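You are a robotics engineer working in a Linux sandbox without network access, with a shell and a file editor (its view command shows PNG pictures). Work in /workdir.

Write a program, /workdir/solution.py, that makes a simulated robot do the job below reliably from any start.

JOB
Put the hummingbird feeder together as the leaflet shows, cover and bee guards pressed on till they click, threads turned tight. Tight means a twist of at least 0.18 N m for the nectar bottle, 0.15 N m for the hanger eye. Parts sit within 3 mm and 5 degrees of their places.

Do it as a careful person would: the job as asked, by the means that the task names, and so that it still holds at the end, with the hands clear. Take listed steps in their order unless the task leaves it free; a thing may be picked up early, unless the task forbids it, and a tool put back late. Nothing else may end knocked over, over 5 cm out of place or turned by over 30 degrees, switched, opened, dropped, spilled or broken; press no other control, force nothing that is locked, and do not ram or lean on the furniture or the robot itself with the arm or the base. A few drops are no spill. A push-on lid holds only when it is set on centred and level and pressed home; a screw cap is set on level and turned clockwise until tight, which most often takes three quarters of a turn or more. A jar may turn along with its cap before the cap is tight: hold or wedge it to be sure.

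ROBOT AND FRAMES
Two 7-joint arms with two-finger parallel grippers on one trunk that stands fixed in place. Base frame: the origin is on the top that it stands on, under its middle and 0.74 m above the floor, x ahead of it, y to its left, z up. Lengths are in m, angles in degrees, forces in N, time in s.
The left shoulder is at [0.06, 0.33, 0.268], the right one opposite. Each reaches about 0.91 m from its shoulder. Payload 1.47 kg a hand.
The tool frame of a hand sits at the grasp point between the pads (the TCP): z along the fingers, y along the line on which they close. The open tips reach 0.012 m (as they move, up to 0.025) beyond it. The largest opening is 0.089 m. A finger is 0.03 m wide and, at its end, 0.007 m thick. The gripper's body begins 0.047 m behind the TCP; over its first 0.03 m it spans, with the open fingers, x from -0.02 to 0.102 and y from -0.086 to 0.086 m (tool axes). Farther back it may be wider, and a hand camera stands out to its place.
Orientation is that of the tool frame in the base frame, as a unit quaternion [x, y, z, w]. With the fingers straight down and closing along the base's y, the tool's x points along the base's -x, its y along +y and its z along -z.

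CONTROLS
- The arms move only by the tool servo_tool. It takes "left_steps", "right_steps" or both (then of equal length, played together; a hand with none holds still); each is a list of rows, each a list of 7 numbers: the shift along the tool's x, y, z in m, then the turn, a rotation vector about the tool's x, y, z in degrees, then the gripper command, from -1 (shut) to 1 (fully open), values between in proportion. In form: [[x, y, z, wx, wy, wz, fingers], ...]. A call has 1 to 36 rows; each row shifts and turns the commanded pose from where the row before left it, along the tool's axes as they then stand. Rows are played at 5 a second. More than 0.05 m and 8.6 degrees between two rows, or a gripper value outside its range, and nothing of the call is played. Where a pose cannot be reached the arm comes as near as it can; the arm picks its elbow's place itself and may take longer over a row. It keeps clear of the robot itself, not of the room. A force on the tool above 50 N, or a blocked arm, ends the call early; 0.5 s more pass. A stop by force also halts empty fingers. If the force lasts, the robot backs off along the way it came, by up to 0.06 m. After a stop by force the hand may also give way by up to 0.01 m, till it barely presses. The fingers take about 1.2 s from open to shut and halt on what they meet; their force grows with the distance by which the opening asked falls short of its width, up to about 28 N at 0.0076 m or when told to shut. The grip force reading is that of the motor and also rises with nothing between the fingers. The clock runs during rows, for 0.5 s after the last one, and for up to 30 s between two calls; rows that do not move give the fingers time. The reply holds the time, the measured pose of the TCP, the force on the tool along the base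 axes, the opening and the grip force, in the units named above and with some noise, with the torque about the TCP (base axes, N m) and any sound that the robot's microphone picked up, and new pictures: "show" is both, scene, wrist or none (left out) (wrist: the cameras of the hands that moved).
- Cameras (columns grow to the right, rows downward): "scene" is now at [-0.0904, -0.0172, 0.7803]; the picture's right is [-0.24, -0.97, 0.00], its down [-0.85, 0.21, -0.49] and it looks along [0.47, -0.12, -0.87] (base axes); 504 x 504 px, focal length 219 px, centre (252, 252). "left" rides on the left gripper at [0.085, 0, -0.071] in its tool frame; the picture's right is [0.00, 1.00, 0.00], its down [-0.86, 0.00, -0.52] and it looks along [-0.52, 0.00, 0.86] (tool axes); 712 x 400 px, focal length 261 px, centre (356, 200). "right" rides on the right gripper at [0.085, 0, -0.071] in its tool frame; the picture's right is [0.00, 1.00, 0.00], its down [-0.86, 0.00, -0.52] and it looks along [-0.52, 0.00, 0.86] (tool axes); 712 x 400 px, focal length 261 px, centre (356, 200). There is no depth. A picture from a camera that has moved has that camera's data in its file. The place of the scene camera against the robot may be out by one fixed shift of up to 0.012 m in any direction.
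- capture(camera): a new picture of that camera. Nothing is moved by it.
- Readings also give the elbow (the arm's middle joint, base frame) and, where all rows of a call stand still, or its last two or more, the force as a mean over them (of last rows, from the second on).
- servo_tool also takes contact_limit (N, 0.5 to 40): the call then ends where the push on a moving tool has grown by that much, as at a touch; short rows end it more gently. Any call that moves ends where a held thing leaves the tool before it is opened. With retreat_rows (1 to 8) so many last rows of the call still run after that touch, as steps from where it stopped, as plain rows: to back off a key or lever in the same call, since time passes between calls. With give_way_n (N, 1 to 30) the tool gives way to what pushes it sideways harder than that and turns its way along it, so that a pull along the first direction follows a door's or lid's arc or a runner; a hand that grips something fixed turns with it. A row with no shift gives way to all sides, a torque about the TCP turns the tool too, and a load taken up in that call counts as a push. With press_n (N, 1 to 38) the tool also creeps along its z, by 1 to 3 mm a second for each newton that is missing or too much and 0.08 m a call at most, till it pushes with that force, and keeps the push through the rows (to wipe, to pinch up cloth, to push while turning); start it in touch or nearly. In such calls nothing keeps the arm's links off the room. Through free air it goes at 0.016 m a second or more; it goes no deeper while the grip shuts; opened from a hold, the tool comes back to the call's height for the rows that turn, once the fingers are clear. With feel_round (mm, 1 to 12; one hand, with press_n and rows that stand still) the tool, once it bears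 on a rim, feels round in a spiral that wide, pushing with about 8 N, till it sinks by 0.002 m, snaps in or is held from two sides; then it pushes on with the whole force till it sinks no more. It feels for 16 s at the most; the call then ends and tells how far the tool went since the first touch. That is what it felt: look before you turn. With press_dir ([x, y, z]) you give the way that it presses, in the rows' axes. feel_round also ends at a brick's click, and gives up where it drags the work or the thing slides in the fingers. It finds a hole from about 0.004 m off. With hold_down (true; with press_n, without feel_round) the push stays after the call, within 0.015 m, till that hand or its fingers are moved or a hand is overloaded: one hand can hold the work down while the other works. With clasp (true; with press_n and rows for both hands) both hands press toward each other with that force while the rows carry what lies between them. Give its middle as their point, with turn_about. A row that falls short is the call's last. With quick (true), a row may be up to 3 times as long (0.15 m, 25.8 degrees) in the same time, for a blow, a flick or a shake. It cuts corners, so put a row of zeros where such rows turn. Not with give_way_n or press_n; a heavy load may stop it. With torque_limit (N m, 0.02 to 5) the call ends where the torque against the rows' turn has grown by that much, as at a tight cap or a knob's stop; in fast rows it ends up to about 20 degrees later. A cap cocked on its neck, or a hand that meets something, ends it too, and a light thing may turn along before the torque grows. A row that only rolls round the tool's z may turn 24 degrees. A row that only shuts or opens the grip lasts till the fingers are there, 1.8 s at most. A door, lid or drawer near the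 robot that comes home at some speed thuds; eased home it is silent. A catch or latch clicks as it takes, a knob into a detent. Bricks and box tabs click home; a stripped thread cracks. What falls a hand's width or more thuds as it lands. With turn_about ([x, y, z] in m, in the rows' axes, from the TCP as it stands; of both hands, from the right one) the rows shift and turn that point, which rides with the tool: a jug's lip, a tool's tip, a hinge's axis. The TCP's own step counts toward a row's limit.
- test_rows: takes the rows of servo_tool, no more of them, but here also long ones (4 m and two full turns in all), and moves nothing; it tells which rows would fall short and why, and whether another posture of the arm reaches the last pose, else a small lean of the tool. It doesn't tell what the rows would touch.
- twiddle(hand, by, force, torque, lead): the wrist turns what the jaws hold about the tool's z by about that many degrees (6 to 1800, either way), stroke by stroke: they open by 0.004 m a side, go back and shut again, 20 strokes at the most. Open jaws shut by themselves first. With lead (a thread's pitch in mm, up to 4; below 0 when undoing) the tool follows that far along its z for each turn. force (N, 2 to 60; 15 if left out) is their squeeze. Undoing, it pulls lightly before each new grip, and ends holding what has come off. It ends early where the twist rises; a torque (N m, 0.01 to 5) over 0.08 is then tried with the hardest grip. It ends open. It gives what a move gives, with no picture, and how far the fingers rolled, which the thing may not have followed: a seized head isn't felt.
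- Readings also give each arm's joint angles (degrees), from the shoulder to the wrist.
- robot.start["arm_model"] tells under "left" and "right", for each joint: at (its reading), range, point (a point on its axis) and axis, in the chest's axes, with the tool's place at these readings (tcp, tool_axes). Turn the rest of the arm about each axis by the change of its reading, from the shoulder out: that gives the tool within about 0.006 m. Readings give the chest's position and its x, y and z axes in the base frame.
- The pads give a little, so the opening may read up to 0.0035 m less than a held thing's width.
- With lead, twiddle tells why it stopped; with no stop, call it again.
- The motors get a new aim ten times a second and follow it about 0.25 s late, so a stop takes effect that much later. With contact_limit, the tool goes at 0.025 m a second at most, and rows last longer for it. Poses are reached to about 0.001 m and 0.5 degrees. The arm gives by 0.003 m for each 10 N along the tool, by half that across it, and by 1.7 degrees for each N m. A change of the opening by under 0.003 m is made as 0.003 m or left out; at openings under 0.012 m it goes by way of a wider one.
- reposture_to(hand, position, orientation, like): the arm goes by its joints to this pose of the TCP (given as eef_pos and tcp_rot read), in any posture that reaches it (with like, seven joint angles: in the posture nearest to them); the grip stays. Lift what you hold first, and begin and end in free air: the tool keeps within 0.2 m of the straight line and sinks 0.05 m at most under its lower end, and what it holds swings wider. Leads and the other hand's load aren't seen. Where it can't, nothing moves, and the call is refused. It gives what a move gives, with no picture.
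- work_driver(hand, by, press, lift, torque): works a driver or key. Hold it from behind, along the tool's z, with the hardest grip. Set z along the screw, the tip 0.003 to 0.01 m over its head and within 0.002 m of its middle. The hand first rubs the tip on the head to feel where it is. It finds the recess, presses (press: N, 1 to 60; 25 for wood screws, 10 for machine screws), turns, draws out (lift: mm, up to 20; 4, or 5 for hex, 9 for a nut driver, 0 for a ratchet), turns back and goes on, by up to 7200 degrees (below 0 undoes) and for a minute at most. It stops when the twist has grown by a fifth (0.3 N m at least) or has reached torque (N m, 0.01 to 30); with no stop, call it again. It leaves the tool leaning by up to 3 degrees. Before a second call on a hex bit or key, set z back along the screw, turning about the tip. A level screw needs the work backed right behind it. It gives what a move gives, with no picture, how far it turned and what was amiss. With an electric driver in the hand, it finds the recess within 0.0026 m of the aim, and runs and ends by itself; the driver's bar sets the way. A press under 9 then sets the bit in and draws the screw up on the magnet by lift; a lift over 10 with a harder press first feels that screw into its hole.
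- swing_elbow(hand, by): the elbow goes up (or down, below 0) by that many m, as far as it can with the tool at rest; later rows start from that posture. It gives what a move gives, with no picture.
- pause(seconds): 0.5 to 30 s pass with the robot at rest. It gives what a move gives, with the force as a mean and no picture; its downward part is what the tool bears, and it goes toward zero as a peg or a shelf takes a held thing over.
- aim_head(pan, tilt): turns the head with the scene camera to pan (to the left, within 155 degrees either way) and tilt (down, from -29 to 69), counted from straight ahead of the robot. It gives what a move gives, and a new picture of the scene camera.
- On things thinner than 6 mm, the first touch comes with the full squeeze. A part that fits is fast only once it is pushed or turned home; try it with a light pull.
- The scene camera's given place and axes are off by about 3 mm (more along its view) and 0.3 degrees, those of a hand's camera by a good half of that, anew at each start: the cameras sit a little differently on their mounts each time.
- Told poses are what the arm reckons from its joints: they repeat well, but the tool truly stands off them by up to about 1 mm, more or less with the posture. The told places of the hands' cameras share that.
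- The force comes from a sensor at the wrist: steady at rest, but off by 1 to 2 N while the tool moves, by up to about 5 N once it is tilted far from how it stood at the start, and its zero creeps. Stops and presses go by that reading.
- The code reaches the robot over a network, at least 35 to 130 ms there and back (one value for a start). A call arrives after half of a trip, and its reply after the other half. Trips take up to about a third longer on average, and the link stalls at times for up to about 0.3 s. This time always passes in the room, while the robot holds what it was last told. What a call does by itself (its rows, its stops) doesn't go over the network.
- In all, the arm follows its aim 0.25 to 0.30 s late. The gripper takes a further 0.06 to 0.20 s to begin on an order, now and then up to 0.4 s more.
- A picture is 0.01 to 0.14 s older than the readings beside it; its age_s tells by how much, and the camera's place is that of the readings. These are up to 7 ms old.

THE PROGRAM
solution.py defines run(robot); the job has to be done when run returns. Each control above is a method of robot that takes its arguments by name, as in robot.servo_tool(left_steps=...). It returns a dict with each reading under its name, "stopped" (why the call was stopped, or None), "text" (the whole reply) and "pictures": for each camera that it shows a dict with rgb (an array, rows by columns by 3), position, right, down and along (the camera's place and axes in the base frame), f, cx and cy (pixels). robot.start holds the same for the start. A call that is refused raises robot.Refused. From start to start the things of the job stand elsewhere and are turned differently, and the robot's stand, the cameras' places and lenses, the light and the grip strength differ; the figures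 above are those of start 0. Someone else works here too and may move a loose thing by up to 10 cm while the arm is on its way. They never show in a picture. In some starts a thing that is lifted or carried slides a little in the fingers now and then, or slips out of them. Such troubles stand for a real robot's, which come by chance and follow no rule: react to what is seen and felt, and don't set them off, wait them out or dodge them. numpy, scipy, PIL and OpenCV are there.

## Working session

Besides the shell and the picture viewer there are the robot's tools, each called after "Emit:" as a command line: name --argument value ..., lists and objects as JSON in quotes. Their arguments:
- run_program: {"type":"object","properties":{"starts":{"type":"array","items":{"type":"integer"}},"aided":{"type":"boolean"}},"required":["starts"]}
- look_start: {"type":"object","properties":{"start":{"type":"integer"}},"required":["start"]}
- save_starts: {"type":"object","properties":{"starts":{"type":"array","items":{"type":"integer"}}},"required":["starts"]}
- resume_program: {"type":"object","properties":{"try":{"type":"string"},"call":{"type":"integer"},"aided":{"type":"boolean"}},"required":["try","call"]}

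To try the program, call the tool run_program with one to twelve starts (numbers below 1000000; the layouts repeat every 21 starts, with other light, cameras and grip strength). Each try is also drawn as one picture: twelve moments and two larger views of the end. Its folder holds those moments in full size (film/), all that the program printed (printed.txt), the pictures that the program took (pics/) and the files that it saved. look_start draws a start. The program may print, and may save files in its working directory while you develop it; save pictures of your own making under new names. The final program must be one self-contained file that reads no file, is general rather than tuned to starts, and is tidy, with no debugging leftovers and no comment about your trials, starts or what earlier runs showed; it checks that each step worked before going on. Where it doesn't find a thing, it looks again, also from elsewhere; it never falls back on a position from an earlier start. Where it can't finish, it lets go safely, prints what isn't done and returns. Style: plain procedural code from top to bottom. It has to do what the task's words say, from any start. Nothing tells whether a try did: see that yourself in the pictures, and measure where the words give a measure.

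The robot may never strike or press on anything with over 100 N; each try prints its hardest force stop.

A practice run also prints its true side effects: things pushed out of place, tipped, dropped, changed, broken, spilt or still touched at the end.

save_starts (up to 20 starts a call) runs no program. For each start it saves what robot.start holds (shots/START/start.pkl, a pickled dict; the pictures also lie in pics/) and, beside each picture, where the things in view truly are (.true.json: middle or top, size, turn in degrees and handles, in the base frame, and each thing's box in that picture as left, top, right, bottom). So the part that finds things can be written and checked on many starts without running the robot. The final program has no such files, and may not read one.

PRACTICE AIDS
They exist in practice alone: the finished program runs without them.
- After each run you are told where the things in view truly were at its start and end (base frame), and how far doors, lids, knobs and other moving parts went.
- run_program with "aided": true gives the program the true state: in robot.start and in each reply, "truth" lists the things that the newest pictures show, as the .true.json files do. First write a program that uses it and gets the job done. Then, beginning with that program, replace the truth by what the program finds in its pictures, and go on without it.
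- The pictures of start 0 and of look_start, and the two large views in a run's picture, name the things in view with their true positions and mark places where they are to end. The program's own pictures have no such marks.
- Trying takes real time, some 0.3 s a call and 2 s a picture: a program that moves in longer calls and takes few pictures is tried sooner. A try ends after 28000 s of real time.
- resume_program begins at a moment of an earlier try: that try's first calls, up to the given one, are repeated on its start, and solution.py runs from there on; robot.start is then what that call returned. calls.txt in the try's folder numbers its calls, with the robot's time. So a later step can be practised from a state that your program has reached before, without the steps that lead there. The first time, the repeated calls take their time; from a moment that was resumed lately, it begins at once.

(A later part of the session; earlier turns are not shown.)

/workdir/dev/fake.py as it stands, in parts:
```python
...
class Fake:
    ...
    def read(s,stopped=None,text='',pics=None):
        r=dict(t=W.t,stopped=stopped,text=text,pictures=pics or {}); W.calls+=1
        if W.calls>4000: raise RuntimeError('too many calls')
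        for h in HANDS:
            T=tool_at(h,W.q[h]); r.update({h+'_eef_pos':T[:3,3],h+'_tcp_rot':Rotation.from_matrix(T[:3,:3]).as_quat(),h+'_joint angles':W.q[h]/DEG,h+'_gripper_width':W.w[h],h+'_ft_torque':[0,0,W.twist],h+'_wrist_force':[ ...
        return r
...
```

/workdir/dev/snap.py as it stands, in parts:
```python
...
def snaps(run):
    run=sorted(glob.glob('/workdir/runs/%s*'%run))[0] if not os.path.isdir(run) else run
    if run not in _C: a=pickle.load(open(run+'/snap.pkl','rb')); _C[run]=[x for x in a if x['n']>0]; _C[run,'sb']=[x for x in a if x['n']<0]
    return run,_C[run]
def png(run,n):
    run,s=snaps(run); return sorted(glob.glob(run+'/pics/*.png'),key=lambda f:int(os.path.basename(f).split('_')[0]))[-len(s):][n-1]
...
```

```bash
cd /workdir; cat src/45_measure.py; cat src/20_parts.py; cat dev/lg.sh; ls runs | tail -8
```

```text
# ---------------------------------------------------------------- measuring in close pictures

FINGER_EDGES = [((11, 45, 11.47), (-11, 45, 11.47), 12), ((-15.56, 45, 8), (-15.65, 45, -21), 14),
                ((15.77, 47.5, 10.87), (15.77, 51, 10.87), 5), ((15.77, 51.59, -3), (15.77, 51.54, 9), 8)]
PORT_TOP = 33 * MM

# An edge of a held part that the hand's camera sees well: its upper side (-1) or both its sides (0).
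SLIDE_MARKS = {'cover': (SOLIDS['cover'][0], 0), 'guard': (SOLIDS['guard'][0], 0), 'bottle': (solid((26, 119)), -1),
               'moat': (solid((27, 2.3), (27, 14)), 0), 'eye': (solid((11, 2.5)), -1)}


def nudged(T, change, pivot=None):
    """A pose shifted and turned in its own axes, about its origin or about a point given in its frame."""
    R = Rotation.from_rotvec(change[3:6]).as_matrix()
    return T @ pose(change[:3] + (0 if pivot is None else pivot - R @ pivot), R)


def falling_edges(image, pixels, normals, reach):
    """For each pixel, where the image falls most steeply along its normal, and by how much it falls there."""
    along = np.arange(-reach - 1.5, reach + 1.6, 0.25)
    spots = pixels[:, None] + along[:, None] * normals[:, None]
    sideways = (normals[:, ::-1] * [1, -1])[:, None]
    profile = sum(sample(image, spots + k * sideways) for k in (-0.8, 0, 0.8)) / 3
    slope = -ndimage.gaussian_filter1d(profile, 2.5, axis=1, order=1, mode='nearest')
    row, at = np.arange(len(pixels)), slope[:, 6:-6].argmax(axis=1) + 6
    before, peak, after = slope[row, at - 1], slope[row, at], slope[row, at + 1]
    offset = along[at] + np.clip(0.125 * (before - after) / np.minimum(before - 2 * peak + after, -1e-9), -0.25, 0.25)
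    fall = (profile[row, at - 6] - profile[row, at + 6]) * (peak >= np.maximum(before, after))
    return pixels + offset[:, None] * normals, fall


def calibrate(hand, view):
    """Finds how the hand's camera sits on its mount from the edges of the wide open fingers."""
    points, tangents = [], []
    for side in (1, -1):
        for a, b, n in FINGER_EDGES:
            a, b = (np.array([a, b]) * [1, side, 1] * MM)[::side]
            points.append(np.linspace(a, b, n))
            tangents.append(np.tile(b - a, (n, 1)))
    points, tangents = np.vstack(points), np.vstack(tangents)

    def pixels(x, where=points):
        return project(SimpleNamespace(pose=nudged(CAMERA_MOUNT, x), f=view.f, centre=view.centre), where)

    x, spread = np.zeros(7), np.array([0.0017] * 3 + [0.002] * 3 + [0.3])
    for reach in (10, 5, 3):
        run = pixels(x, points + 0.01 * tangents) - pixels(x)
        normals = run[:, ::-1] * [1, -1] / np.linalg.norm(run, axis=1)[:, None]
        found, fall = falling_edges(view.rgb.mean(axis=2), pixels(x), normals, reach)
        clear = fall > 0.1
        fit = least_squares(lambda y: np.r_[(((found - pixels(y)) * normals).sum(axis=1) + y[6]) * clear,
                                            0.15 * y / spread],
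                            x, loss='cauchy', f_scale=0.3 if reach < 6 else 1.5, x_scale=spread)
        x = fit.x
    S.mountings[hand].append(np.r_[(clear & (np.abs(fit.fun[:-7]) < 0.4)).mean(), x])
    best = np.array(sorted(S.mountings[hand], key=lambda found: -found[0])[:7])
    S.mount[hand] = nudged(CAMERA_MOUNT, np.median(best[best[:, 0] > best[0, 0] - 0.1, 1:], axis=0))


def outline_points(view, solids, T):
    """Points on the outline of some solids, in their frame, and the outward normals in the picture."""
    points, normals = [], []
    for k, corners in enumerate(solids):
        pixels = project(view, carried(T, corners))
        hull = cv2.convexHull(pixels.astype(np.float32), returnPoints=False)[:, 0]
        a, b = hull, np.roll(hull, -1)
        run = pixels[b] - pixels[a]
        length = np.linalg.norm(run, axis=1)
        total = np.r_[0, np.cumsum(length)]
        marks = np.arange(0, total[-1], max(1.5, total[-1] / 160))
        side = np.searchsorted(total, marks, 'right') - 1
        share = ((marks - total[side]) / length[side])[:, None]
        here = corners[a[side]] * (1 - share) + corners[b[side]] * share
        covered = grown(silhouette(view, solids[:k] + solids[k + 1:], T), 1)
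        free = sample(covered, project(view, carried(T, here))[None], 1)[0] == 0
        points.append(here[free])
        normals.append(((run / length[:, None])[side, ::-1] * [1, -1])[free])
    return np.vstack(points), np.vstack(normals)


def fit_outline(view, solids, image, T, spread, pivot=None):
    """Fits a pose to the edges of a part's colour; gives it with the share of the outline that was found.

    The spread tells how far the pose may be out along and about each of its own axes."""
    spread, change, share = np.maximum(spread, 1e-7), np.zeros(6), 0
    pixel = np.linalg.norm(carried(T, solids[0].mean(axis=0)) - view.pose[:3, 3]) / view.f
    first = np.clip(max(spread[:3].max(), 0.04 * spread[3:].max()) / pixel, 3, 14)
    for reach in (first, max(first / 2, 3), 2.5, 1.75):
        points, normals = outline_points(view, solids, nudged(T, change, pivot))
        if len(points) < 12:
            return T, 0
        found, fall = falling_edges(image if reach < 3 else np.minimum(image, 0.3),
                                    project(view, carried(nudged(T, change, pivot), points)), normals, reach)
        beyond = sample(image, (found + 2.5 * normals)[None])[0]
        clear = (fall > 0.05) & (beyond < 0.04 + 0.6 * fall)

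        def misfit(x):
            gaps = ((found - project(view, carried(nudged(T, x, pivot), points))) * normals).sum(axis=1)
            return np.r_[(gaps - x[6]) * clear, 0.5 * x[:6] / spread, 3 * x[6]]

        fit = least_squares(misfit, np.r_[change, 0], loss='cauchy', f_scale=reach / 4, x_scale=np.r_[spread, 1])
        change, share = fit.x[:6], (clear & (np.abs(fit.fun[:-7]) < 1)).mean()
    return nudged(T, change, pivot), share


def find_dot(view, image, T, radius, reach):
    """The dark dot on a bright ground nearest the origin of T in its xy plane: its offset there, and its contrast."""
    step = radius / 8
    grid = level_grid(np.zeros(3), reach + 2.2 * radius, step)
    patch = sample(image, project(view, carried(T, grid)))
    smooth = cv2.GaussianBlur(patch, (0, 0), 2.5)
    ground = np.min([np.roll(smooth, shift, (0, 1)) for shift in np.round(circle(13.5, 0, 12)[:, :2]).astype(int)], 0)
    depth = np.where(flat_distance(grid, 0) <= reach, ground - smooth, -9)
    at = np.unravel_index(depth.argmax(), depth.shape)
    if depth[at] <= 0:
        return np.zeros(3), 0
    offset, dark = grid[at], np.clip((ground[at] - patch) / depth[at] - 0.25, 0, 0.4)
    for _ in range(3):
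        weights = dark * (flat_distance(grid, offset) < 1.5 * radius) + 1e-9
        offset = (grid * weights[..., None]).sum(axis=(0, 1)) / weights.sum()
    return offset, depth[at] / max(ground[at], 0.1)


def round_profile(view, image, T, radii, z):
    """An image along circles about a part's axis, by degrees, with the five fifths of the turn laid on each other."""
    pixels = project(view, carried(T, np.array([circle(radius, z, 360) for radius in radii])))
    values = sample(image, pixels).mean(axis=0)
    values -= ndimage.median_filter(values, 73, mode='wrap')
    return np.sort(values.reshape(5, 72), axis=0)[1:4].mean(axis=0)


def turned_to_peak(T, profile, width):
    peak = ndimage.gaussian_filter1d(profile, width, mode='wrap').argmax()
    return T @ upright([0, 0, 0], wrapped(peak * DEG, FIFTH))


def redness(view):
    return 1 - view.rgb[..., 1] / np.maximum(view.rgb[..., 0], 0.05)


def shows(view, kind, T):
    """The share of a part's outline, at this pose, that the picture fills with the part's colour."""
    area = silhouette(view, SOLIDS[kind], T)
    if kind == 'ring':
        area &= ~silhouette(view, RING_HOLE, T)
    least = {'red': 0.1, 'green': 0.04, 'yellow': 0.12, 'white': 0.6}[COLOUR[kind]]
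    return (strength(view, COLOUR[kind])[area] > least).sum() / max(area.sum(), 1)


def fit_resting(view, image, kind, T, reach):
    """Fits the outline of a part that rests on the table."""
    spread = [reach, reach, 0, 0, 0, 0] if stance(T) else [reach, 0, reach, 0, 0.2, 0]
    solids = SOLIDS[kind][:1] if kind == 'eye' and stance(T) else SOLIDS[kind]
    return fit_outline(view, solids, image, T, spread, HEIGHT[kind] / 2 * UP)


def measure_guard(view, image, T, reach):
    """A guard is on its head if it shows its bore, upright if it shows its dot, and else lies along its flutes."""
    def red(P, points):
        return sample(view.rgb[..., 0], project(view, carried(P, points)))

    def merit(P, share):
        facing = circle(1, 0, 36) @ P[:3, :3].T @ rays(view, project(view, P[:3, 3])) < -0.4
        wall = red(P, np.array([circle(0.0078, z, 36)[facing] for z in np.linspace(0.0015, 0.0095, 7)]))
        return share - 10 * np.median(wall.std(axis=0)) / (wall.mean() + 0.01)

    place, top = upright(middle_of('guard', T) * [1, 1, 0]), pose(HEIGHT['guard'] * UP)
    T, share = fit_resting(view, image, 'guard', place @ top @ np.diag([1., -1, -1, 1]), reach)
    if np.percentile(red(T, circle(0.003)[None]), 70) < 0.78 * np.percentile(red(T, circle(0.0063)[None]), 25):
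        return T, share
    T, share = fit_resting(view, image, 'guard', place, reach)
    offset, contrast = find_dot(view, image, T @ top, 1.3 * MM, 2.5 * MM)
    if contrast > 0.1 or share < 0.25:
        return T @ pose(offset), share
    fits = [fit_resting(view, image, 'guard', lying('guard', T[:3, 3], k * 20 * DEG), reach / 2) for k in range(18)]
    P, share = max(fits, key=lambda fit: merit(*fit))
    return P, share * (merit(P, share) > 0.6)


def measure(view, kind, T, reach):
    """The exact pose of a part that is within reach of the pose T in a close picture, and how well it fits.

    The x axis of a ring runs along a spoke, of a cover through a port, of a flower along a petal, and of an
    eye across its loop."""
    image = strength(view, COLOUR[kind])
    if kind == 'flower':
        offset, contrast = find_dot(view, image, T @ pose(8 * MM * UP), 5.1 * MM, reach)
        T = T @ pose(offset)
        return turned_to_peak(T, round_profile(view, image, T, (0.013, 0.014), 8 * MM), 7), contrast
    if kind == 'guard':
        return measure_guard(view, image, T, reach)
    T, share = fit_resting(view, image, kind, T, reach)
    if kind == 'ring':
        T = turned_to_peak(T, round_profile(view, image, T, (0.072, 0.075, 0.078), 5 * MM), 1.5)
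    if kind == 'cover':
        T = turned_to_peak(T, -round_profile(view, redness(view), T, (0.045, 0.046, 0.047), PORT_TOP), 1)
    if kind == 'eye' and stance(T):
        loop = np.array([[np.cos(a), 0, np.sin(a)] for a in np.linspace(0, np.pi, 19)]) * 0.0123 + 0.0395 * UP
        turns = [T @ upright([0, 0, 0], turn * DEG) for turn in range(-90, 90, 5)]
        brass = np.minimum(image, 0.3)
        T = max(turns, key=lambda P: sample(brass, project(view, carried(P, loop[None]))).sum())
    return T, share


def measure_hanging(view, load):
    """How a ring or basin that is held by its rim hangs in the tool's frame, and how well that fits the picture."""
    solids, pads = [carried(load.pose, s) for s in SOLIDS[load.kind]], (tip_reach(load.width) - 0.005) * UP
    image, spread = strength(view, COLOUR[load.kind]), [0.002, 0.001, 0.002, 0.1, 0.08, 0.02]
    fits = [fit_outline(view, solids, image, nudged(view.tool, np.r_[0, 0, 0, sag * DEG, 0, 0], pads), spread, pads)
            for sag in (0, -6, 6, -12, 12, -18, 18)]
    T, share = max(fits, key=lambda fit: fit[1])
    return np.linalg.inv(view.tool) @ T @ load.pose, share


def has_slid(view, load):
    """Whether the picture is clear that a part which is held from above has slid along the fingers."""
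    mark, facing = SLIDE_MARKS[load.kind]
    points, normals = outline_points(view, [mark], view.tool @ load.pose)
    used = (normals[:, 1] * facing if facing else np.abs(normals[:, 1])) > 0.5
    slides = np.arange(-12, 12.1, 0.5) * MM
    pixels = project(view, carried(view.tool, carried(load.pose, points[used]) + slides[:, None, None] * UP))
    image = strength(view, COLOUR[load.kind])
    fall = sample(image, pixels - 1.2 * normals[used]) - sample(image, pixels + 1.2 * normals[used])
    merit = np.sqrt(np.maximum(fall, 0)).mean(axis=1)
    S.log('slide', load.kind, slides[merit.argmax()] / MM, merit.max(), merit[np.abs(slides) < 2.6 * MM].max())  # dev
    return merit[np.abs(slides) < 2.6 * MM].max() < 0.8 * merit.max()


def port_pose(feeder, port, z):
    return feeder @ upright(PORT_CIRCLE * heading(port * FIFTH) + z * UP, port * FIFTH)


def port_dots(view, T):
    """Where the picture shows the dark dots on the ports or on their guards, by port, if the feeder is about at T."""
    dots = {}
    for port in range(5):
        round_it = project(view, carried(port_pose(T, port, 0.0575), circle(0.004)[None]))
        guarded = np.median(sample(strength(view, 'yellow'), round_it)) > 0.2
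        top = port_pose(T, port, 0.0598 if guarded else 0.0555)
        offset, contrast = find_dot(view, view.rgb[..., 0], top, (1.3 if guarded else 1.8) * MM, 3.5 * MM)
        if contrast > 0.15 and sample(view.clear, round_it, 0).mean() > 0.7:
            dots[port] = carried(top, offset)
    return dots


def read_ports(view, T, focus):
    """The feeder's pose from the dots on its ports and guards, or None if they are unclear."""
    flowers = sum(kind == 'flower' for kind, _ in S.mounted)
    profile = -round_profile(view, redness(view), T, (0.045, 0.046, 0.047), 0.0555 if flowers < 2 else 0.05)
    turns = [T @ upright([0, 0, 0], turn * DEG) for turn in range(-36, 36, 6)]
    for start in [T, turned_to_peak(T, profile, 1 if flowers < 2 else 5)] + turns:
        dots = port_dots(view, start)
        weights = np.array([[2 if port == focus else 1] for port in dots])

        def moved(x):
            return start @ upright([x[0], x[1], 0], x[2])

        def misfit(x):
            gaps = [(port_pose(moved(x), port, 0)[:2, 3] - dot[:2]) / MM for port, dot in dots.items()]
            return np.r_[(np.array(gaps) * weights).ravel(), x[:2] / MM / 8]

        if len(dots) > 1:
            fit = least_squares(misfit, np.zeros(3), loss='soft_l1', f_scale=0.5, x_scale=[MM, MM, DEG])
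            gaps = np.linalg.norm(fit.fun[:-2].reshape(-1, 2) / weights, axis=1)
            S.log('dots fit', fit.x / [MM, MM, DEG], gaps)  # dev
            if (gaps < 0.8).sum() >= min(3, len(dots)) and np.linalg.norm(fit.x[:2]) < 2.5 * MM:
                return moved(fit.x)
    return None


def measure_feeder(view, T, kind, port):
    """The feeder's exact pose, taken from the features that matter for mounting this kind of part, or None."""
    mounted = [name for name, _ in S.mounted]
    if 'bottle' in mounted:
        stud = solid((4, 177 if 'moat' in mounted else 173), (4, 188.5), (3.5, 189))
        image = view.rgb @ np.float32([1, 0, -1] if 'moat' in mounted else [0, 1, -1])
        T, share = fit_outline(view, [stud], image, T, [0.006, 0.006, 0, 0, 0, 0])
        S.log('stud share', share)  # dev
        return T if share > 0.4 else None
    solids = ([solid((65, 22.5), (65, 35.5), (63, 37.5))] if 'cover' in mounted else
              [solid((60.5, 20), (60, 32.5), (58.5, 34))] if 'ring' in mounted else SOLIDS['basin'])
    T, share = fit_outline(view, solids, strength(view, 'red'), T, [0.006, 0.006, 0, 0, 0, 0])
    S.log('feeder outline', T[:2, 3] / MM, share)  # dev
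    if share < 0.25:
        return None
    if kind == 'cover' and 'cover' not in mounted:
        return turned_to_peak(T, round_profile(view, strength(view, 'green'), T, (0.072, 0.075, 0.078), 0.013), 1.5)
    return read_ports(view, T, port) if 'cover' in mounted and kind != 'bottle' else T


# ---------------------------------------------------------------- the parts

def solid(*profile):
    """Points round a convex solid of revolution, from (radius, height) pairs in mm."""
    return np.vstack([circle(r, z, 48) for r, z in profile]) * MM


EYE_LOOP = np.vstack([circle(14.5, 0, 24), circle(13, 2, 24), circle(13, -2, 24)])[:, [0, 2, 1]] * MM + 39.5 * MM * UP
RING_HOLE = [solid((61, 6))]
SOLIDS = {
    'basin': [solid((67, 0), (67, 8.5)), solid((60, 8.5), (60, 32.5), (58.5, 34))],
    'ring': [solid((90.5, 0), (90.5, 8))],
    'cover': [solid((65, 0), (65, 13), (63, 15)), solid((24.6, 15), (24.6, 36))],
    'flower': [solid((14.5, 5), (14.5, 8))],
    'guard': [solid((8, 0), (8, 11), (5.5, 14))],
    'bottle': [solid((18.5, 0), (18.5, 27)), solid((18.5, 27), (26, 43), (26, 83), (26, 127), (19, 135))],
    'moat': [solid((27, 0), (27, 14))],
    'eye': [solid((11, 0), (11, 29.5)), EYE_LOOP],
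}
COLOUR = {'basin': 'red', 'ring': 'green', 'cover': 'red', 'flower': 'white', 'guard': 'yellow', 'bottle': 'red',
          'moat': 'green', 'eye': 'yellow'}
RADIUS = {kind: np.linalg.norm(np.vstack(s)[:, :2], axis=1).max() for kind, s in SOLIDS.items()}
HEIGHT = {kind: np.vstack(s)[:, 2].max() for kind, s in SOLIDS.items()}
LYING_HEIGHT = {'bottle': 26 * MM, 'eye': 11 * MM, 'guard': 8 * MM, 'flower': 14 * MM}
PORT_CIRCLE = 46 * MM
LEAFLET = np.array([0.21, 0.0965, 0.265])
LEAFLET_RIDGE = 0.056


def lying(kind, middle, direction):
    """The pose of a part on its side, with its axis toward the direction and its x axis level."""
    along = heading(direction)
    position = np.r_[middle[:2], LYING_HEIGHT[kind]] - along * HEIGHT[kind] / 2
    return pose(position, np.column_stack([np.cross(UP, along), UP, along]))


def stance(T):
    """1 for a part that stands upright, 0 for one on its side, -1 for one that stands on its head."""
    return round(T[2, 2])


def middle_of(kind, T):
    return carried(T, HEIGHT[kind] / 2 * UP)


def leaflet_faces(T):
    """The faces of the leaflet's wedge as rows (nx, ny, nz, d), with n . p + d below zero inside."""
    length, depth, height = LEAFLET
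    faces = [(1, 0, 0, -length), (-1, 0, 0, -length), (0, 0, 1, -height), (0, 1, 0, -depth), (0, -1, 0, -depth),
             (0, -height, depth + LEAFLET_RIDGE, -height * depth), (0, height, depth - LEAFLET_RIDGE, -height * depth)]
    faces = np.array(faces) / np.linalg.norm(np.array(faces)[:, :3], axis=1)[:, None]
    return faces @ np.linalg.inv(T)


def inside_table(points):
    """How far points lie inside the table's nearest edge."""
    return (S.table[:, 2] - np.asarray(points)[..., :2] @ S.table[:, :2].T).min(axis=-1)


#!/bin/bash
# lg.sh run from to
f=$(ls -d /workdir/runs/$1* | head -1)/log.txt
awk -v a=${2:-0} -v b=${3:-99999} '$1>=a && $1<=b' $f | grep -v -E "${4:-hover err|believed feeder|dots fit|feeder outline|> recover|TEXT heard: snap}" | cut -c1-${5:-170} | sed 's/  */ /g'
023_start118
023_start119
024_start11
024_start14
024_start3
024_start5
025_start3
026_start5
```

```bash
cd /workdir; dev/lg.sh 026_start5 0 99999 'hover|believed feeder|dots fit|feeder outline|> recover|TEXT heard: snap|touch at|pressed to|home at|click|shows|slide|stroke|tighten|> (insert|put_on|bring|mount|fetch)|load|gripped|mounted|feeder' 200 | tail -70
```

```text
1487.5 c787 p182 > follow right 1 [-14.,-30.5,0.,104.3,0.,106.1,-140.]
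1491.5 c792 p184 > follow left 1 [42.,8.4,0.,66.,0.,105.6,50.]
1495.3 c797 p186 > follow right 1 [-14.,-30.5,0.,104.3,0.,106.1,-140.]
1499.0 c802 p188 > follow left 1 [42.,8.4,0.,66.,0.,105.6,50.]
1502.8 c807 p190 > follow left 1 [56.,8.4,0.,66.,0.,105.6,50.]
1508.3 c812 p192 > follow right 1 [-14.,-14.5,0.,91.6,0.,102.9,-140.]
1513.8 c817 p194 > follow left 1 [70.,8.4,0.,66.,0.,105.6,50.]
1519.4 c822 p196 > follow right 1 [-14.,-14.5,0.,91.6,0.,102.9,-140.]
1523.0 c827 p198 > follow left 1 [70.,8.4,0.,66.,0.,105.6,50.]
1526.8 c832 p200 > follow right 1 [-14.,-14.5,0.,91.6,0.,102.9,-140.]
1529.5 c836 p202 SETBACK the guard is nowhere to be seen
1531.2 c839 p203 > search guard
1539.8 c843 p206 > follow right 1 [0.,-30.5,0.,104.3,0.,106.1,-140.]
1545.2 c848 p208 > follow left 1 [42.,8.4,0.,66.,0.,105.6,50.]
1549.5 c853 p210 > follow right 1 [0.,-30.5,0.,104.3,0.,106.1,-140.]
1553.2 c858 p212 > follow left 1 [42.,8.4,0.,66.,0.,105.6,50.]
1557.0 c863 p214 > follow left 1 [42.,8.4,0.,66.,0.,105.6,50.]
1560.8 c868 p216 > follow right 1 [0.,-30.5,0.,104.3,0.,106.1,-140.]
1564.6 c873 p218 > follow right 1 [14.,8.4,0.,66.,0.,105.6,-50.]
1570.1 c878 p220 > follow left 1 [56.,8.4,0.,66.,0.,105.6,50.]
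1574.1 c883 p222 > follow right 1 [14.,8.4,0.,66.,0.,105.6,-50.]
1578.2 c888 p224 > follow left 1 [70.,8.4,0.,66.,0.,105.6,50.]
1583.7 c893 p226 > follow right 1 [0.,8.4,0.,66.,0.,105.6,-50.]
1587.9 c898 p228 > follow left 1 [70.,8.4,0.,66.,0.,105.6,50.]
1591.6 c903 p230 > follow right 1 [0.,8.4,0.,66.,0.,105.6,-50.]
1595.3 c908 p232 > follow left 1 [70.,8.4,0.,66.,0.,105.6,50.]
1598.2 c912 p234 SETBACK the guard is nowhere to be seen
1599.8 c915 p235 > search guard
1608.6 c919 p238 > follow right 1 [14.,8.4,0.,66.,0.,105.6,-50.]
1615.4 c924 p240 > follow right 1 [14.,8.4,0.,66.,0.,105.6,-50.]
1619.2 c929 p242 > follow left 1 [42.,8.4,0.,66.,0.,105.6,50.]
1623.6 c934 p244 > follow left 1 [42.,8.4,0.,66.,0.,105.6,50.]
1627.3 c939 p246 > follow right 1 [0.,8.4,0.,66.,0.,105.6,-50.]
1632.8 c944 p248 > follow left 1 [56.,8.4,0.,66.,0.,105.6,50.]
1636.9 c949 p250 > follow right 1 [0.,8.4,0.,66.,0.,105.6,-50.]
1640.6 c954 p252 > follow left 1 [14.,8.4,0.,66.,0.,105.6,50.]
1646.7 c959 p254 > follow right 1 [0.,8.4,0.,66.,0.,105.6,-50.]
1650.4 c964 p256 > follow left 1 [56.,-30.5,0.,104.3,0.,106.1,50.]
1656.4 c969 p258 > follow right 1 [0.,8.4,0.,66.,0.,105.6,-50.]
1660.1 c974 p260 > follow right 1 [28.,-14.5,0.,91.6,0.,102.9,-50.]
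1664.3 c979 p262 > follow left 1 [56.,-30.5,0.,104.3,0.,106.1,50.]
1668.0 c984 p264 > follow right 1 [0.,-30.5,0.,104.3,0.,106.1,-50.]
1672.1 c988 p266 > shift guard
1672.1 c988 p266 > look_closer guard [0.33,-0.19]
1679.0 c989 p266 > follow left 1 [62.5,24.7,0.4,97.3,-0.2,58.,3.]
1681.6 c992 p267 examine guard (([325.5,-192.4] 0 0.428) ([316.8,-184.4] 0 0.412))
1681.6 c992 p267 SETBACK the guard is not where it was
1684.2 c995 p268 > shift guard
1684.2 c995 p268 > look_closer guard [0.32,-0.18]
1691.9 c996 p268 > follow left 1 [56.,-30.5,0.,104.3,0.,106.1,3.4]
1694.0 c997 p268 > follow right 1 [28.6,-27.1,-0.1,156.2,-0.1,50.9,-121.5]
1697.0 c1000 p269 examine guard (([329.5,-184.5] 0.093 0.078))
1697.0 c1000 p269 SETBACK the guard is not where it was
1698.8 c1003 p270 > search guard
1707.6 c1007 p273 > follow right 1 [28.,-14.5,0.,91.6,0.,102.9,-50.]
1714.0 c1012 p275 > follow right 1 [14.,-14.5,0.,91.6,0.,102.9,-50.]
1718.0 c1017 p277 > follow left 1 [42.,8.4,0.,66.,0.,105.6,50.]
1722.7 c1022 p279 > follow left 1 [42.,8.4,0.,66.,0.,105.6,50.]
1726.5 c1027 p281 > follow right 1 [0.,-14.5,0.,91.6,0.,102.9,-50.]
1732.0 c1032 p283 > follow left 1 [42.,8.4,0.,66.,0.,105.6,50.]
1735.8 c1037 p285 > follow right 1 [14.,8.4,0.,66.,0.,105.6,-50.]
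1740.1 c1042 p287 > follow left 1 [56.,8.4,0.,66.,0.,105.6,50.]
1744.1 c1047 p289 > follow right 1 [0.,8.4,0.,66.,0.,105.6,-50.]
1749.6 c1052 p291 > follow left 1 [70.,8.4,0.,66.,0.,105.6,50.]
1753.8 c1057 p293 > follow right 1 [14.,8.4,0.,66.,0.,105.6,-50.]
1759.4 c1062 p295 > follow left 1 [70.,8.4,0.,66.,0.,105.6,50.]
1763.1 c1067 p297 > follow right 1 [0.,8.4,0.,66.,0.,105.6,-50.]
1767.1 c1072 p299 > follow left 1 [14.,8.4,0.,66.,0.,105.6,50.]
1772.5 c1076 p301 SETBACK the guard is nowhere to be seen
1772.5 c1076 p301 END cpu 120.2
```

```bash
cd /workdir; cat dev/snap.py | head -70; cat dev/harness.py | head -150
```

```text
exec(open('/workdir/dev/load.py').read())
import copy, os
_C={}
def snaps(run):
    run=sorted(glob.glob('/workdir/runs/%s*'%run))[0] if not os.path.isdir(run) else run
    if run not in _C: a=pickle.load(open(run+'/snap.pkl','rb')); _C[run]=[x for x in a if x['n']>0]; _C[run,'sb']=[x for x in a if x['n']<0]
    return run,_C[run]
def png(run,n):
    run,s=snaps(run); return sorted(glob.glob(run+'/pics/*.png'),key=lambda f:int(os.path.basename(f).split('_')[0]))[-len(s):][n-1]
def restore(run,n,log=False):
    r,s=snaps(run); x=s[n-1]; up=getattr(S,'upright',None); blank()
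    vars(S).update(copy.deepcopy(x['state'])); S.reading=x['reading']
    S.cells=level_grid(np.zeros(3),1.2,0.025).reshape(-1,3); S.cells=S.cells[inside_table(S.cells)>0.01]
    if len(S.seen)!=len(S.cells): S.seen=np.zeros(len(S.cells),bool)
    S.log=(lambda *a: print(*a)) if log else (lambda *a:None); S.check=lambda *a:None
    S.upright=up or {h:upright_postures(h) for h in HANDS}
    pic=dict(x['pic']); pic['rgb']=cv2.imread(png(run,n))[...,::-1].copy()
    v=read_view(x['cam'],pic); v.raw=pic['rgb']; v.truth=x['truth']
    return v
def at_setback(run,k):
    r,s=snaps(run); x=_C[r,'sb'][k]; blank(); vars(S).update(copy.deepcopy(x['state'])); S.reading=x['reading']; S.check=lambda *a:None; S.upright={h:upright_postures(h) for h in HANDS}


# ================================================================ development harness
import pickle, copy, time, traceback, os
_SHORT={'feeder basin':'basin','perch ring':'ring','feeder flower':'flower','ant moat':'moat','feeder cover':'cover','bee guard':'guard','nectar bottle':'bottle','hanger eye':'eye','leaflet':'leaflet'}
_LOG=open('log.txt','w'); _SNAP=[]; _TR={'list':[]}; _N={'pic':0,'call':0}
def _fmt(x):
    if isinstance(x,np.ndarray): return np.array2string(x,precision=1 if np.abs(x).max(initial=0)>9 else 2,suppress_small=True,max_line_width=200,separator=',').replace(' ','')
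    if isinstance(x,(float,np.floating)): return '%.3g'%x if abs(x)<10 else '%.1f'%x
    if isinstance(x,(list,tuple)): return '('+' '.join(map(_fmt,x))+')'
    return str(x)
def _log(*a):
    print('%6.1f c%d p%d'%(S.reading['t'],_N['call'],_N['pic']),*map(_fmt,a),file=_LOG,flush=True)
def _near(kind,p):
    c=[t for t in _TR['list'] if _SHORT.get(t['name'])==kind]
    return min(c,key=lambda t:np.linalg.norm(np.array(t['centre'])-p)) if c else None
def _check(what,x):
    if what in('gripped',): _log(what,x.kind,'w',opening(S.last_hand)/MM,'tcp',tool(S.last_hand)[:3,3]/MM,'F',S.reading[S.last_hand+'_grasp_force'])
    if what=='load':
        p=middle_of(x.kind,tool(x.hand)@x.pose); t=_near(x.kind,p)
        if t: _log('   true-believed load (tool axes)',(np.array(t['centre'])-p)@tool(x.hand)[:3,:3]/MM,'tilt',t.get('tilt'))
    if what=='feeder':
        t=_near('basin',x[:3,3]); c=_near('cover',x[:3,3])
        if t: _log('   true-believed feeder',(np.array(t['centre'])-x[:3,3])[:2]/MM, 'cover' ,c and (np.array(c['centre'])-x[:3,3])[:2]/MM, c and wrapped((c['yaw']+90)*DEG-yaw_of(x[:3,0]),FIFTH)/DEG)
    if what=='hover':
        h=S.held.hand; _log('hover err',((tool(h)@S.held.pose)-x)[:2,3]/MM)
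S.log=_log; S.check=_check
_CALLS=[]; _KNOWN=[]
def _news():
    b=_near('basin',np.zeros(3))
    for t in _TR['list']:
        k=_SHORT.get(t['name']); p=np.array(t['centre'])
        if k is None or any(k==a and np.linalg.norm(p-q)<0.006 for a,q in _KNOWN): continue
        if S.held is not None and k==S.held.kind and np.linalg.norm(p-tool(S.held.hand)[:3,3])<0.12: continue
        _KNOWN.append((k,p)); on=b is not None and k!='basin' and flat_distance(p,b['centre'])<0.05 and (t.get('tilt') or 0)<3
        if getattr(S,'begun',0) and not on: _log('NEW',k,p/MM,'tilt',t.get('tilt'))
class _Robot:
    def __init__(self,r): self.r=r; self.start=r.start; self.Refused=r.Refused
    def __getattr__(self,n):
        f=getattr(self.r,n)
        def call(**k):
            _N['call']+=1; out=f(**k)
            if out.get('truth') is not None and out.get('pictures'): _TR['list']=out['truth']; _news()
            if 'left_joint angles' in out: _CALLS.append((n,k,{a:b for a,b in out.items() if a not in('pictures','truth')}))
            if out.get('stopped') and 'as was asked' not in out['stopped'] and 'amount asked' not in out['stopped']: _log('STOP',n,out['stopped'])
            if S.held is not None and 'left_gripper_width' in out:
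                w=out[S.held.hand+'_gripper_width']
                if abs(w-_N.get('w',w))>0.0008 and _N.get('id')==id(S.held): _log('WIDTH',n,_N['w']/MM,w/MM)
                _N['w']=w; _N['id']=id(S.held)
            for l in out.get('text','').split('\n'):
                if 'heard' in l or 'short' in l: _log('TEXT',l[:200])
            for cam,p in (out.get('pictures') or {}).items():
                _N['pic']+=1; p['_n']=_N['pic']
                rd={a:b for a,b in (out if 't' in out and 'left_eef_pos' in out else S.reading).items() if a not in('pictures','text','truth')}
                st={a:copy.deepcopy(b) for a,b in vars(S).items() if a not in('robot','log','check','reading','upright','cells','random')}
                _SNAP.append(dict(n=_N['pic'],call=_N['call'],cam=cam,pic={a:b for a,b in p.items() if a!='rgb'},reading=rd,state=st,truth=out.get('truth')))
            return out
        return call
def _wrap(name,show):
    f=globals()[name]
    def g(*a,**k):
        _log('>',name,*show(*a,**k)); S.begun=getattr(S,'begun',0) or name=='mount'
        try: return f(*a,**k)
        except Setback as e:
            if not getattr(e,'told',0): _log('SETBACK',e); e.told=1; _SNAP.append(dict(n=-1,state={a:copy.deepcopy(b) for a,b in vars(S).items() if a not in('robot','log','check','upright','reading')},reading={a:b for a,b in S.reading.items() if a!='pictures'}))
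            raise
    globals()[name]=g
_wrap('pick_up',lambda t,p:(t.kind,t.pose[:2,3],p.hand,'lean',p.lean,'cost',p.cost,p.postures[0]/DEG))
_wrap('set_down',lambda t,e:(list(t),e)); _wrap('put_on',lambda:(S.held.kind,S.held.hand)); _wrap('search',lambda k:(k,)); _wrap('mount',lambda k:(k,'=========',[(t.kind[:2],*np.round(t.pose[:2,3]*100).astype(int).tolist()) for t in S.things] if not S.mounted else '')); _wrap('recover',lambda:()); _wrap('clear_round',lambda t:(t.kind,)); _wrap('look_closer',lambda t:(t.kind,t.pose[:2,3])); _wrap('shift',lambda t,h:(t.kind,))
_wrap('follow',lambda h,p:(h,len(p)-1,p[-1]/DEG))
_run=run
def run(robot):
    t0=time.process_time()
    try: _run(_Robot(robot))
    except Exception:
        print(traceback.format_exc()[-1500:]); print(traceback.format_exc(),file=_LOG)
    _log('END cpu',time.process_time()-t0); print('t',S.reading['t'],'calls',_N['call'],'pics',_N['pic'],'cpu %.0f'%(time.process_time()-t0))
    pickle.dump(_SNAP,open('snap.pkl','wb')); pickle.dump(_CALLS,open('calls.pkl','wb'))
```

```bash
cd /workdir; grep -E "SETBACK|NEW|look_closer|examine guard" runs/026_start5/log.txt | cut -c1-170 | tail -32; cat > tmp/v1.py <<'E'
exec(open('/workdir/dev/snap.py').read())
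r,s=snaps('026_start5')
print([(t['name'],np.round(np.array(t['centre'])*1000),t.get('tilt')) for t in s[266]['truth'] if 'guard' in t['name']])
ims=[cv2.imread(png('026_start5',n)) for n in (267,269)]
cv2.imwrite('/workdir/tmp/o.png',np.vstack(ims))
E
python tmp/v1.py
```

```text
 980.9 c380 p62 examine guard (([277.8,9.] 0.936 0.998) ([277.8,9.] 0.936 0.998))
1024.3 c407 p63 NEW guard [618.,-293.,8.] tilt 90
1024.3 c407 p64 examine guard (([601.7,-273.] 0 0) ([624.4,-293.8] 1 0.978))
1024.3 c407 p64 SETBACK the guard needs another grip
1034.1 c415 p66 examine guard (([624.3,-294.] 1 0.971) ([624.3,-294.] 1 0.971))
1034.1 c415 p66 SETBACK the guard needs another grip
1039.8 c422 p68 examine guard (([624.4,-293.9] 1 0.975) ([624.4,-293.9] 1 0.975))
1071.0 c442 p70 examine guard (([474.8,-226.2] 1 0.997) ([474.8,-226.2] 1 0.997))
1105.5 c467 p73 examine guard (([237.7,222.5] 0.867 0.98) ([237.7,222.5] 0.867 0.98))
1105.5 c467 p73 SETBACK the guard lies otherwise than it seemed
1115.5 c475 p75 examine guard (([237.7,222.6] 0.935 0.997) ([237.7,222.6] 0.913 0.997))
1149.7 c497 p76 NEW guard [273.,25.,8.] tilt 90
1149.7 c497 p77 examine guard (([273.7,31.8] 1 0.984) ([273.7,31.8] 1 0.984))
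1187.3 c520 p79 examine guard (([474.3,-226.5] 0.869 0.967) ([474.3,-226.5] 0.869 0.967))
1220.8 c544 p82 examine guard (([370.7,55.6] 0.131 0.902))
1220.8 c544 p82 SETBACK the guard is not where it was
1298.0 c620 p114 SETBACK the guard is nowhere to be seen
1368.4 c696 p146 > look_closer guard [0.33,-0.19]
1383.1 c701 p147 examine guard (([324.,-195.] 0.2 0.19))
1383.1 c701 p147 SETBACK the guard is not where it was
1442.6 c756 p169 > look_closer guard [0.33,-0.19]
1454.2 c760 p170 examine guard (([332.6,-187.6] 0.233 0.442))
1454.2 c760 p170 SETBACK the guard is not where it was
1529.5 c836 p202 SETBACK the guard is nowhere to be seen
1598.2 c912 p234 SETBACK the guard is nowhere to be seen
1672.1 c988 p266 > look_closer guard [0.33,-0.19]
1681.6 c992 p267 examine guard (([325.5,-192.4] 0 0.428) ([316.8,-184.4] 0 0.412))
1681.6 c992 p267 SETBACK the guard is not where it was
1684.2 c995 p268 > look_closer guard [0.32,-0.18]
1697.0 c1000 p269 examine guard (([329.5,-184.5] 0.093 0.078))
1697.0 c1000 p269 SETBACK the guard is not where it was
1772.5 c1076 p301 SETBACK the guard is nowhere to be seen
[('bee guard', array([534., -14.,  53.]), 0)]
```

View /workdir/tmp/o.png

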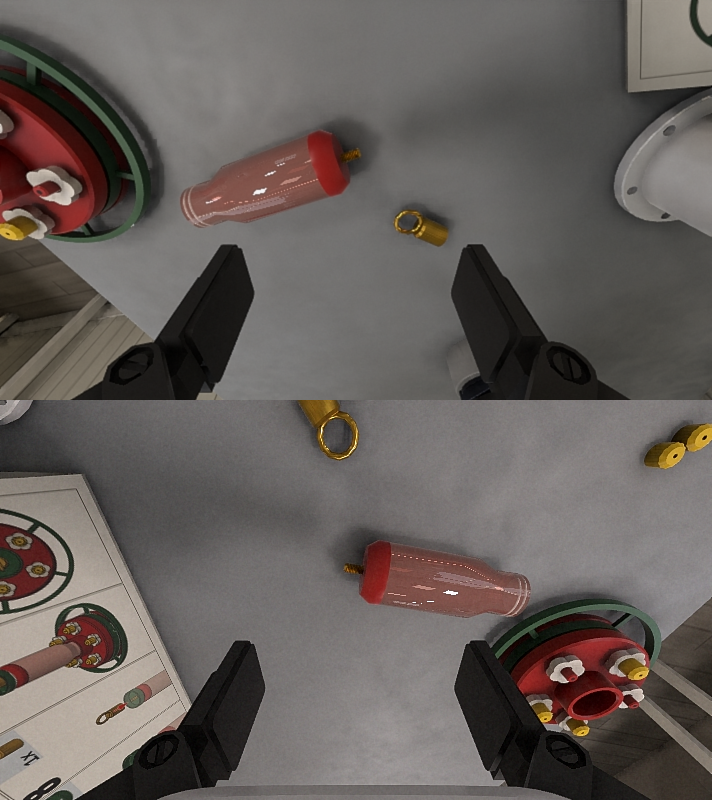

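```bash
cd /workdir; grep -n "stands(" dev/fake.py; grep -n "def examine\|def pick_up\|def look\b\|def look(" dev/fake.py; wc -l dev/fake.py; dev/lg.sh 025_start3 690 745 'hover|believed feeder|dots fit|feeder outline|> recover' 220 | head -24
```

```text
7:def size_of(t): return [(t.pose[:3,3],RADIUS[t.kind])] if stands(t.pose) else [(carried(t.pose,z*HEIGHT[t.kind]*UP),RADIUS[t.kind]) for z in (0.1,0.3,0.5,0.7,0.9)]
171 dev/fake.py
 692.9 c200 p34 REFUSED [-144.2,-36.4,-36.7,165.8,73.3,9.3,-22.6] [-160.4,-37.7,-47.3,166.2,142.7,-48.,-48.]
 695.2 c202 p34 REFUSED [-153.6,-36.6,-41.,166.1,108.7,-18.4,-35.9] [-160.4,-37.7,-47.3,166.2,142.7,-48.,-48.]
 696.4 c204 p34 REFUSED [-155.3,-39.2,-45.1,167.3,122.7,-34.6,-38.7] [-160.4,-37.7,-47.3,166.2,142.7,-48.,-48.]
 696.4 c205 p34 TEXT right hand out of reach, approached as far as the arm can: row 6 (row 6: the arm would meet the robot's body; short by 0.014 m and 3.0 degrees)
 698.3 c205 p34 SETBACK the right arm did not get through
 699.8 c208 p35 > mount flower ========= 
 699.8 c208 p35 > pick_up flower [-0.02,-0.2] right lean 0 cost 1.74 [160.2,-22.4,-35.7,160.6,159.6,-39.7,88.5]
 700.8 c209 p35 > follow right 2 [160.2,-22.4,-35.7,160.6,159.6,-39.7,88.5]
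 704.2 c211 p35 REFUSED [-56.9,-36.7,-45.3,165.2,143.3,-42.4,-0.2] [39.6,-30.,-41.,163.,150.9,-34.5,38.7]
 706.0 c213 p35 REFUSED [-8.7,-33.5,-42.6,164.3,146.9,-38.5,20.] [39.6,-30.,-41.,163.,150.9,-34.5,38.7]
 706.0 c214 p35 REFUSED [-8.7,-33.5,-42.6,164.3,146.9,-38.5,20.] [15.4,-31.7,-41.8,163.6,148.9,-36.5,29.4]
 706.0 c215 p35 TEXT right hand out of reach, approached as far as the arm can: row 2 (row 2: the arm would meet the robot's body; short by 0.015 m and 2.0 degrees)
 707.1 c215 p35 SETBACK the right arm did not get through
 708.8 c218 p36 > mount flower ========= 
 708.8 c218 p36 > pick_up flower [-0.02,-0.2] right lean 0 cost 1.83 [157.8,-25.9,-33.1,163.4,158.6,-40.7,126.]
 709.8 c219 p36 > follow right 2 [157.8,-25.9,-33.1,163.4,158.6,-40.7,126.]
 709.8 c220 p36 REFUSED [-5.5,-33.,-41.3,164.5,148.8,-37.8,19.8] [39.8,-31.,-39.,164.2,142.2,-38.6,49.3]
 709.8 c221 p36 REFUSED [-5.5,-33.,-41.3,164.5,148.8,-37.8,19.8] [17.1,-32.,-40.2,164.4,145.5,-38.2,34.5]
 709.8 c222 p36 REFUSED [-5.5,-33.,-41.3,164.5,148.8,-37.8,19.8] [5.8,-32.5,-40.7,164.4,147.1,-38.,27.2]
 709.8 c223 p36 TEXT right hand out of reach, approached as far as the arm can: row 1 (row 1: the arm would meet the robot's body; short by 0.014 m and 3.0 degrees)
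 711.1 c223 p36 SETBACK the right arm did not get through
 712.7 c226 p37 > mount flower ========= 
 712.7 c226 p37 > pick_up flower [-0.02,-0.2] right lean 0 cost 2.04 [161.7,-27.3,-23.9,165.9,163.4,-40.5,-117.]
 713.7 c227 p37 > follow right 2 [161.7,-27.3,-23.9,165.9,163.4,-40.5,-117.]
```

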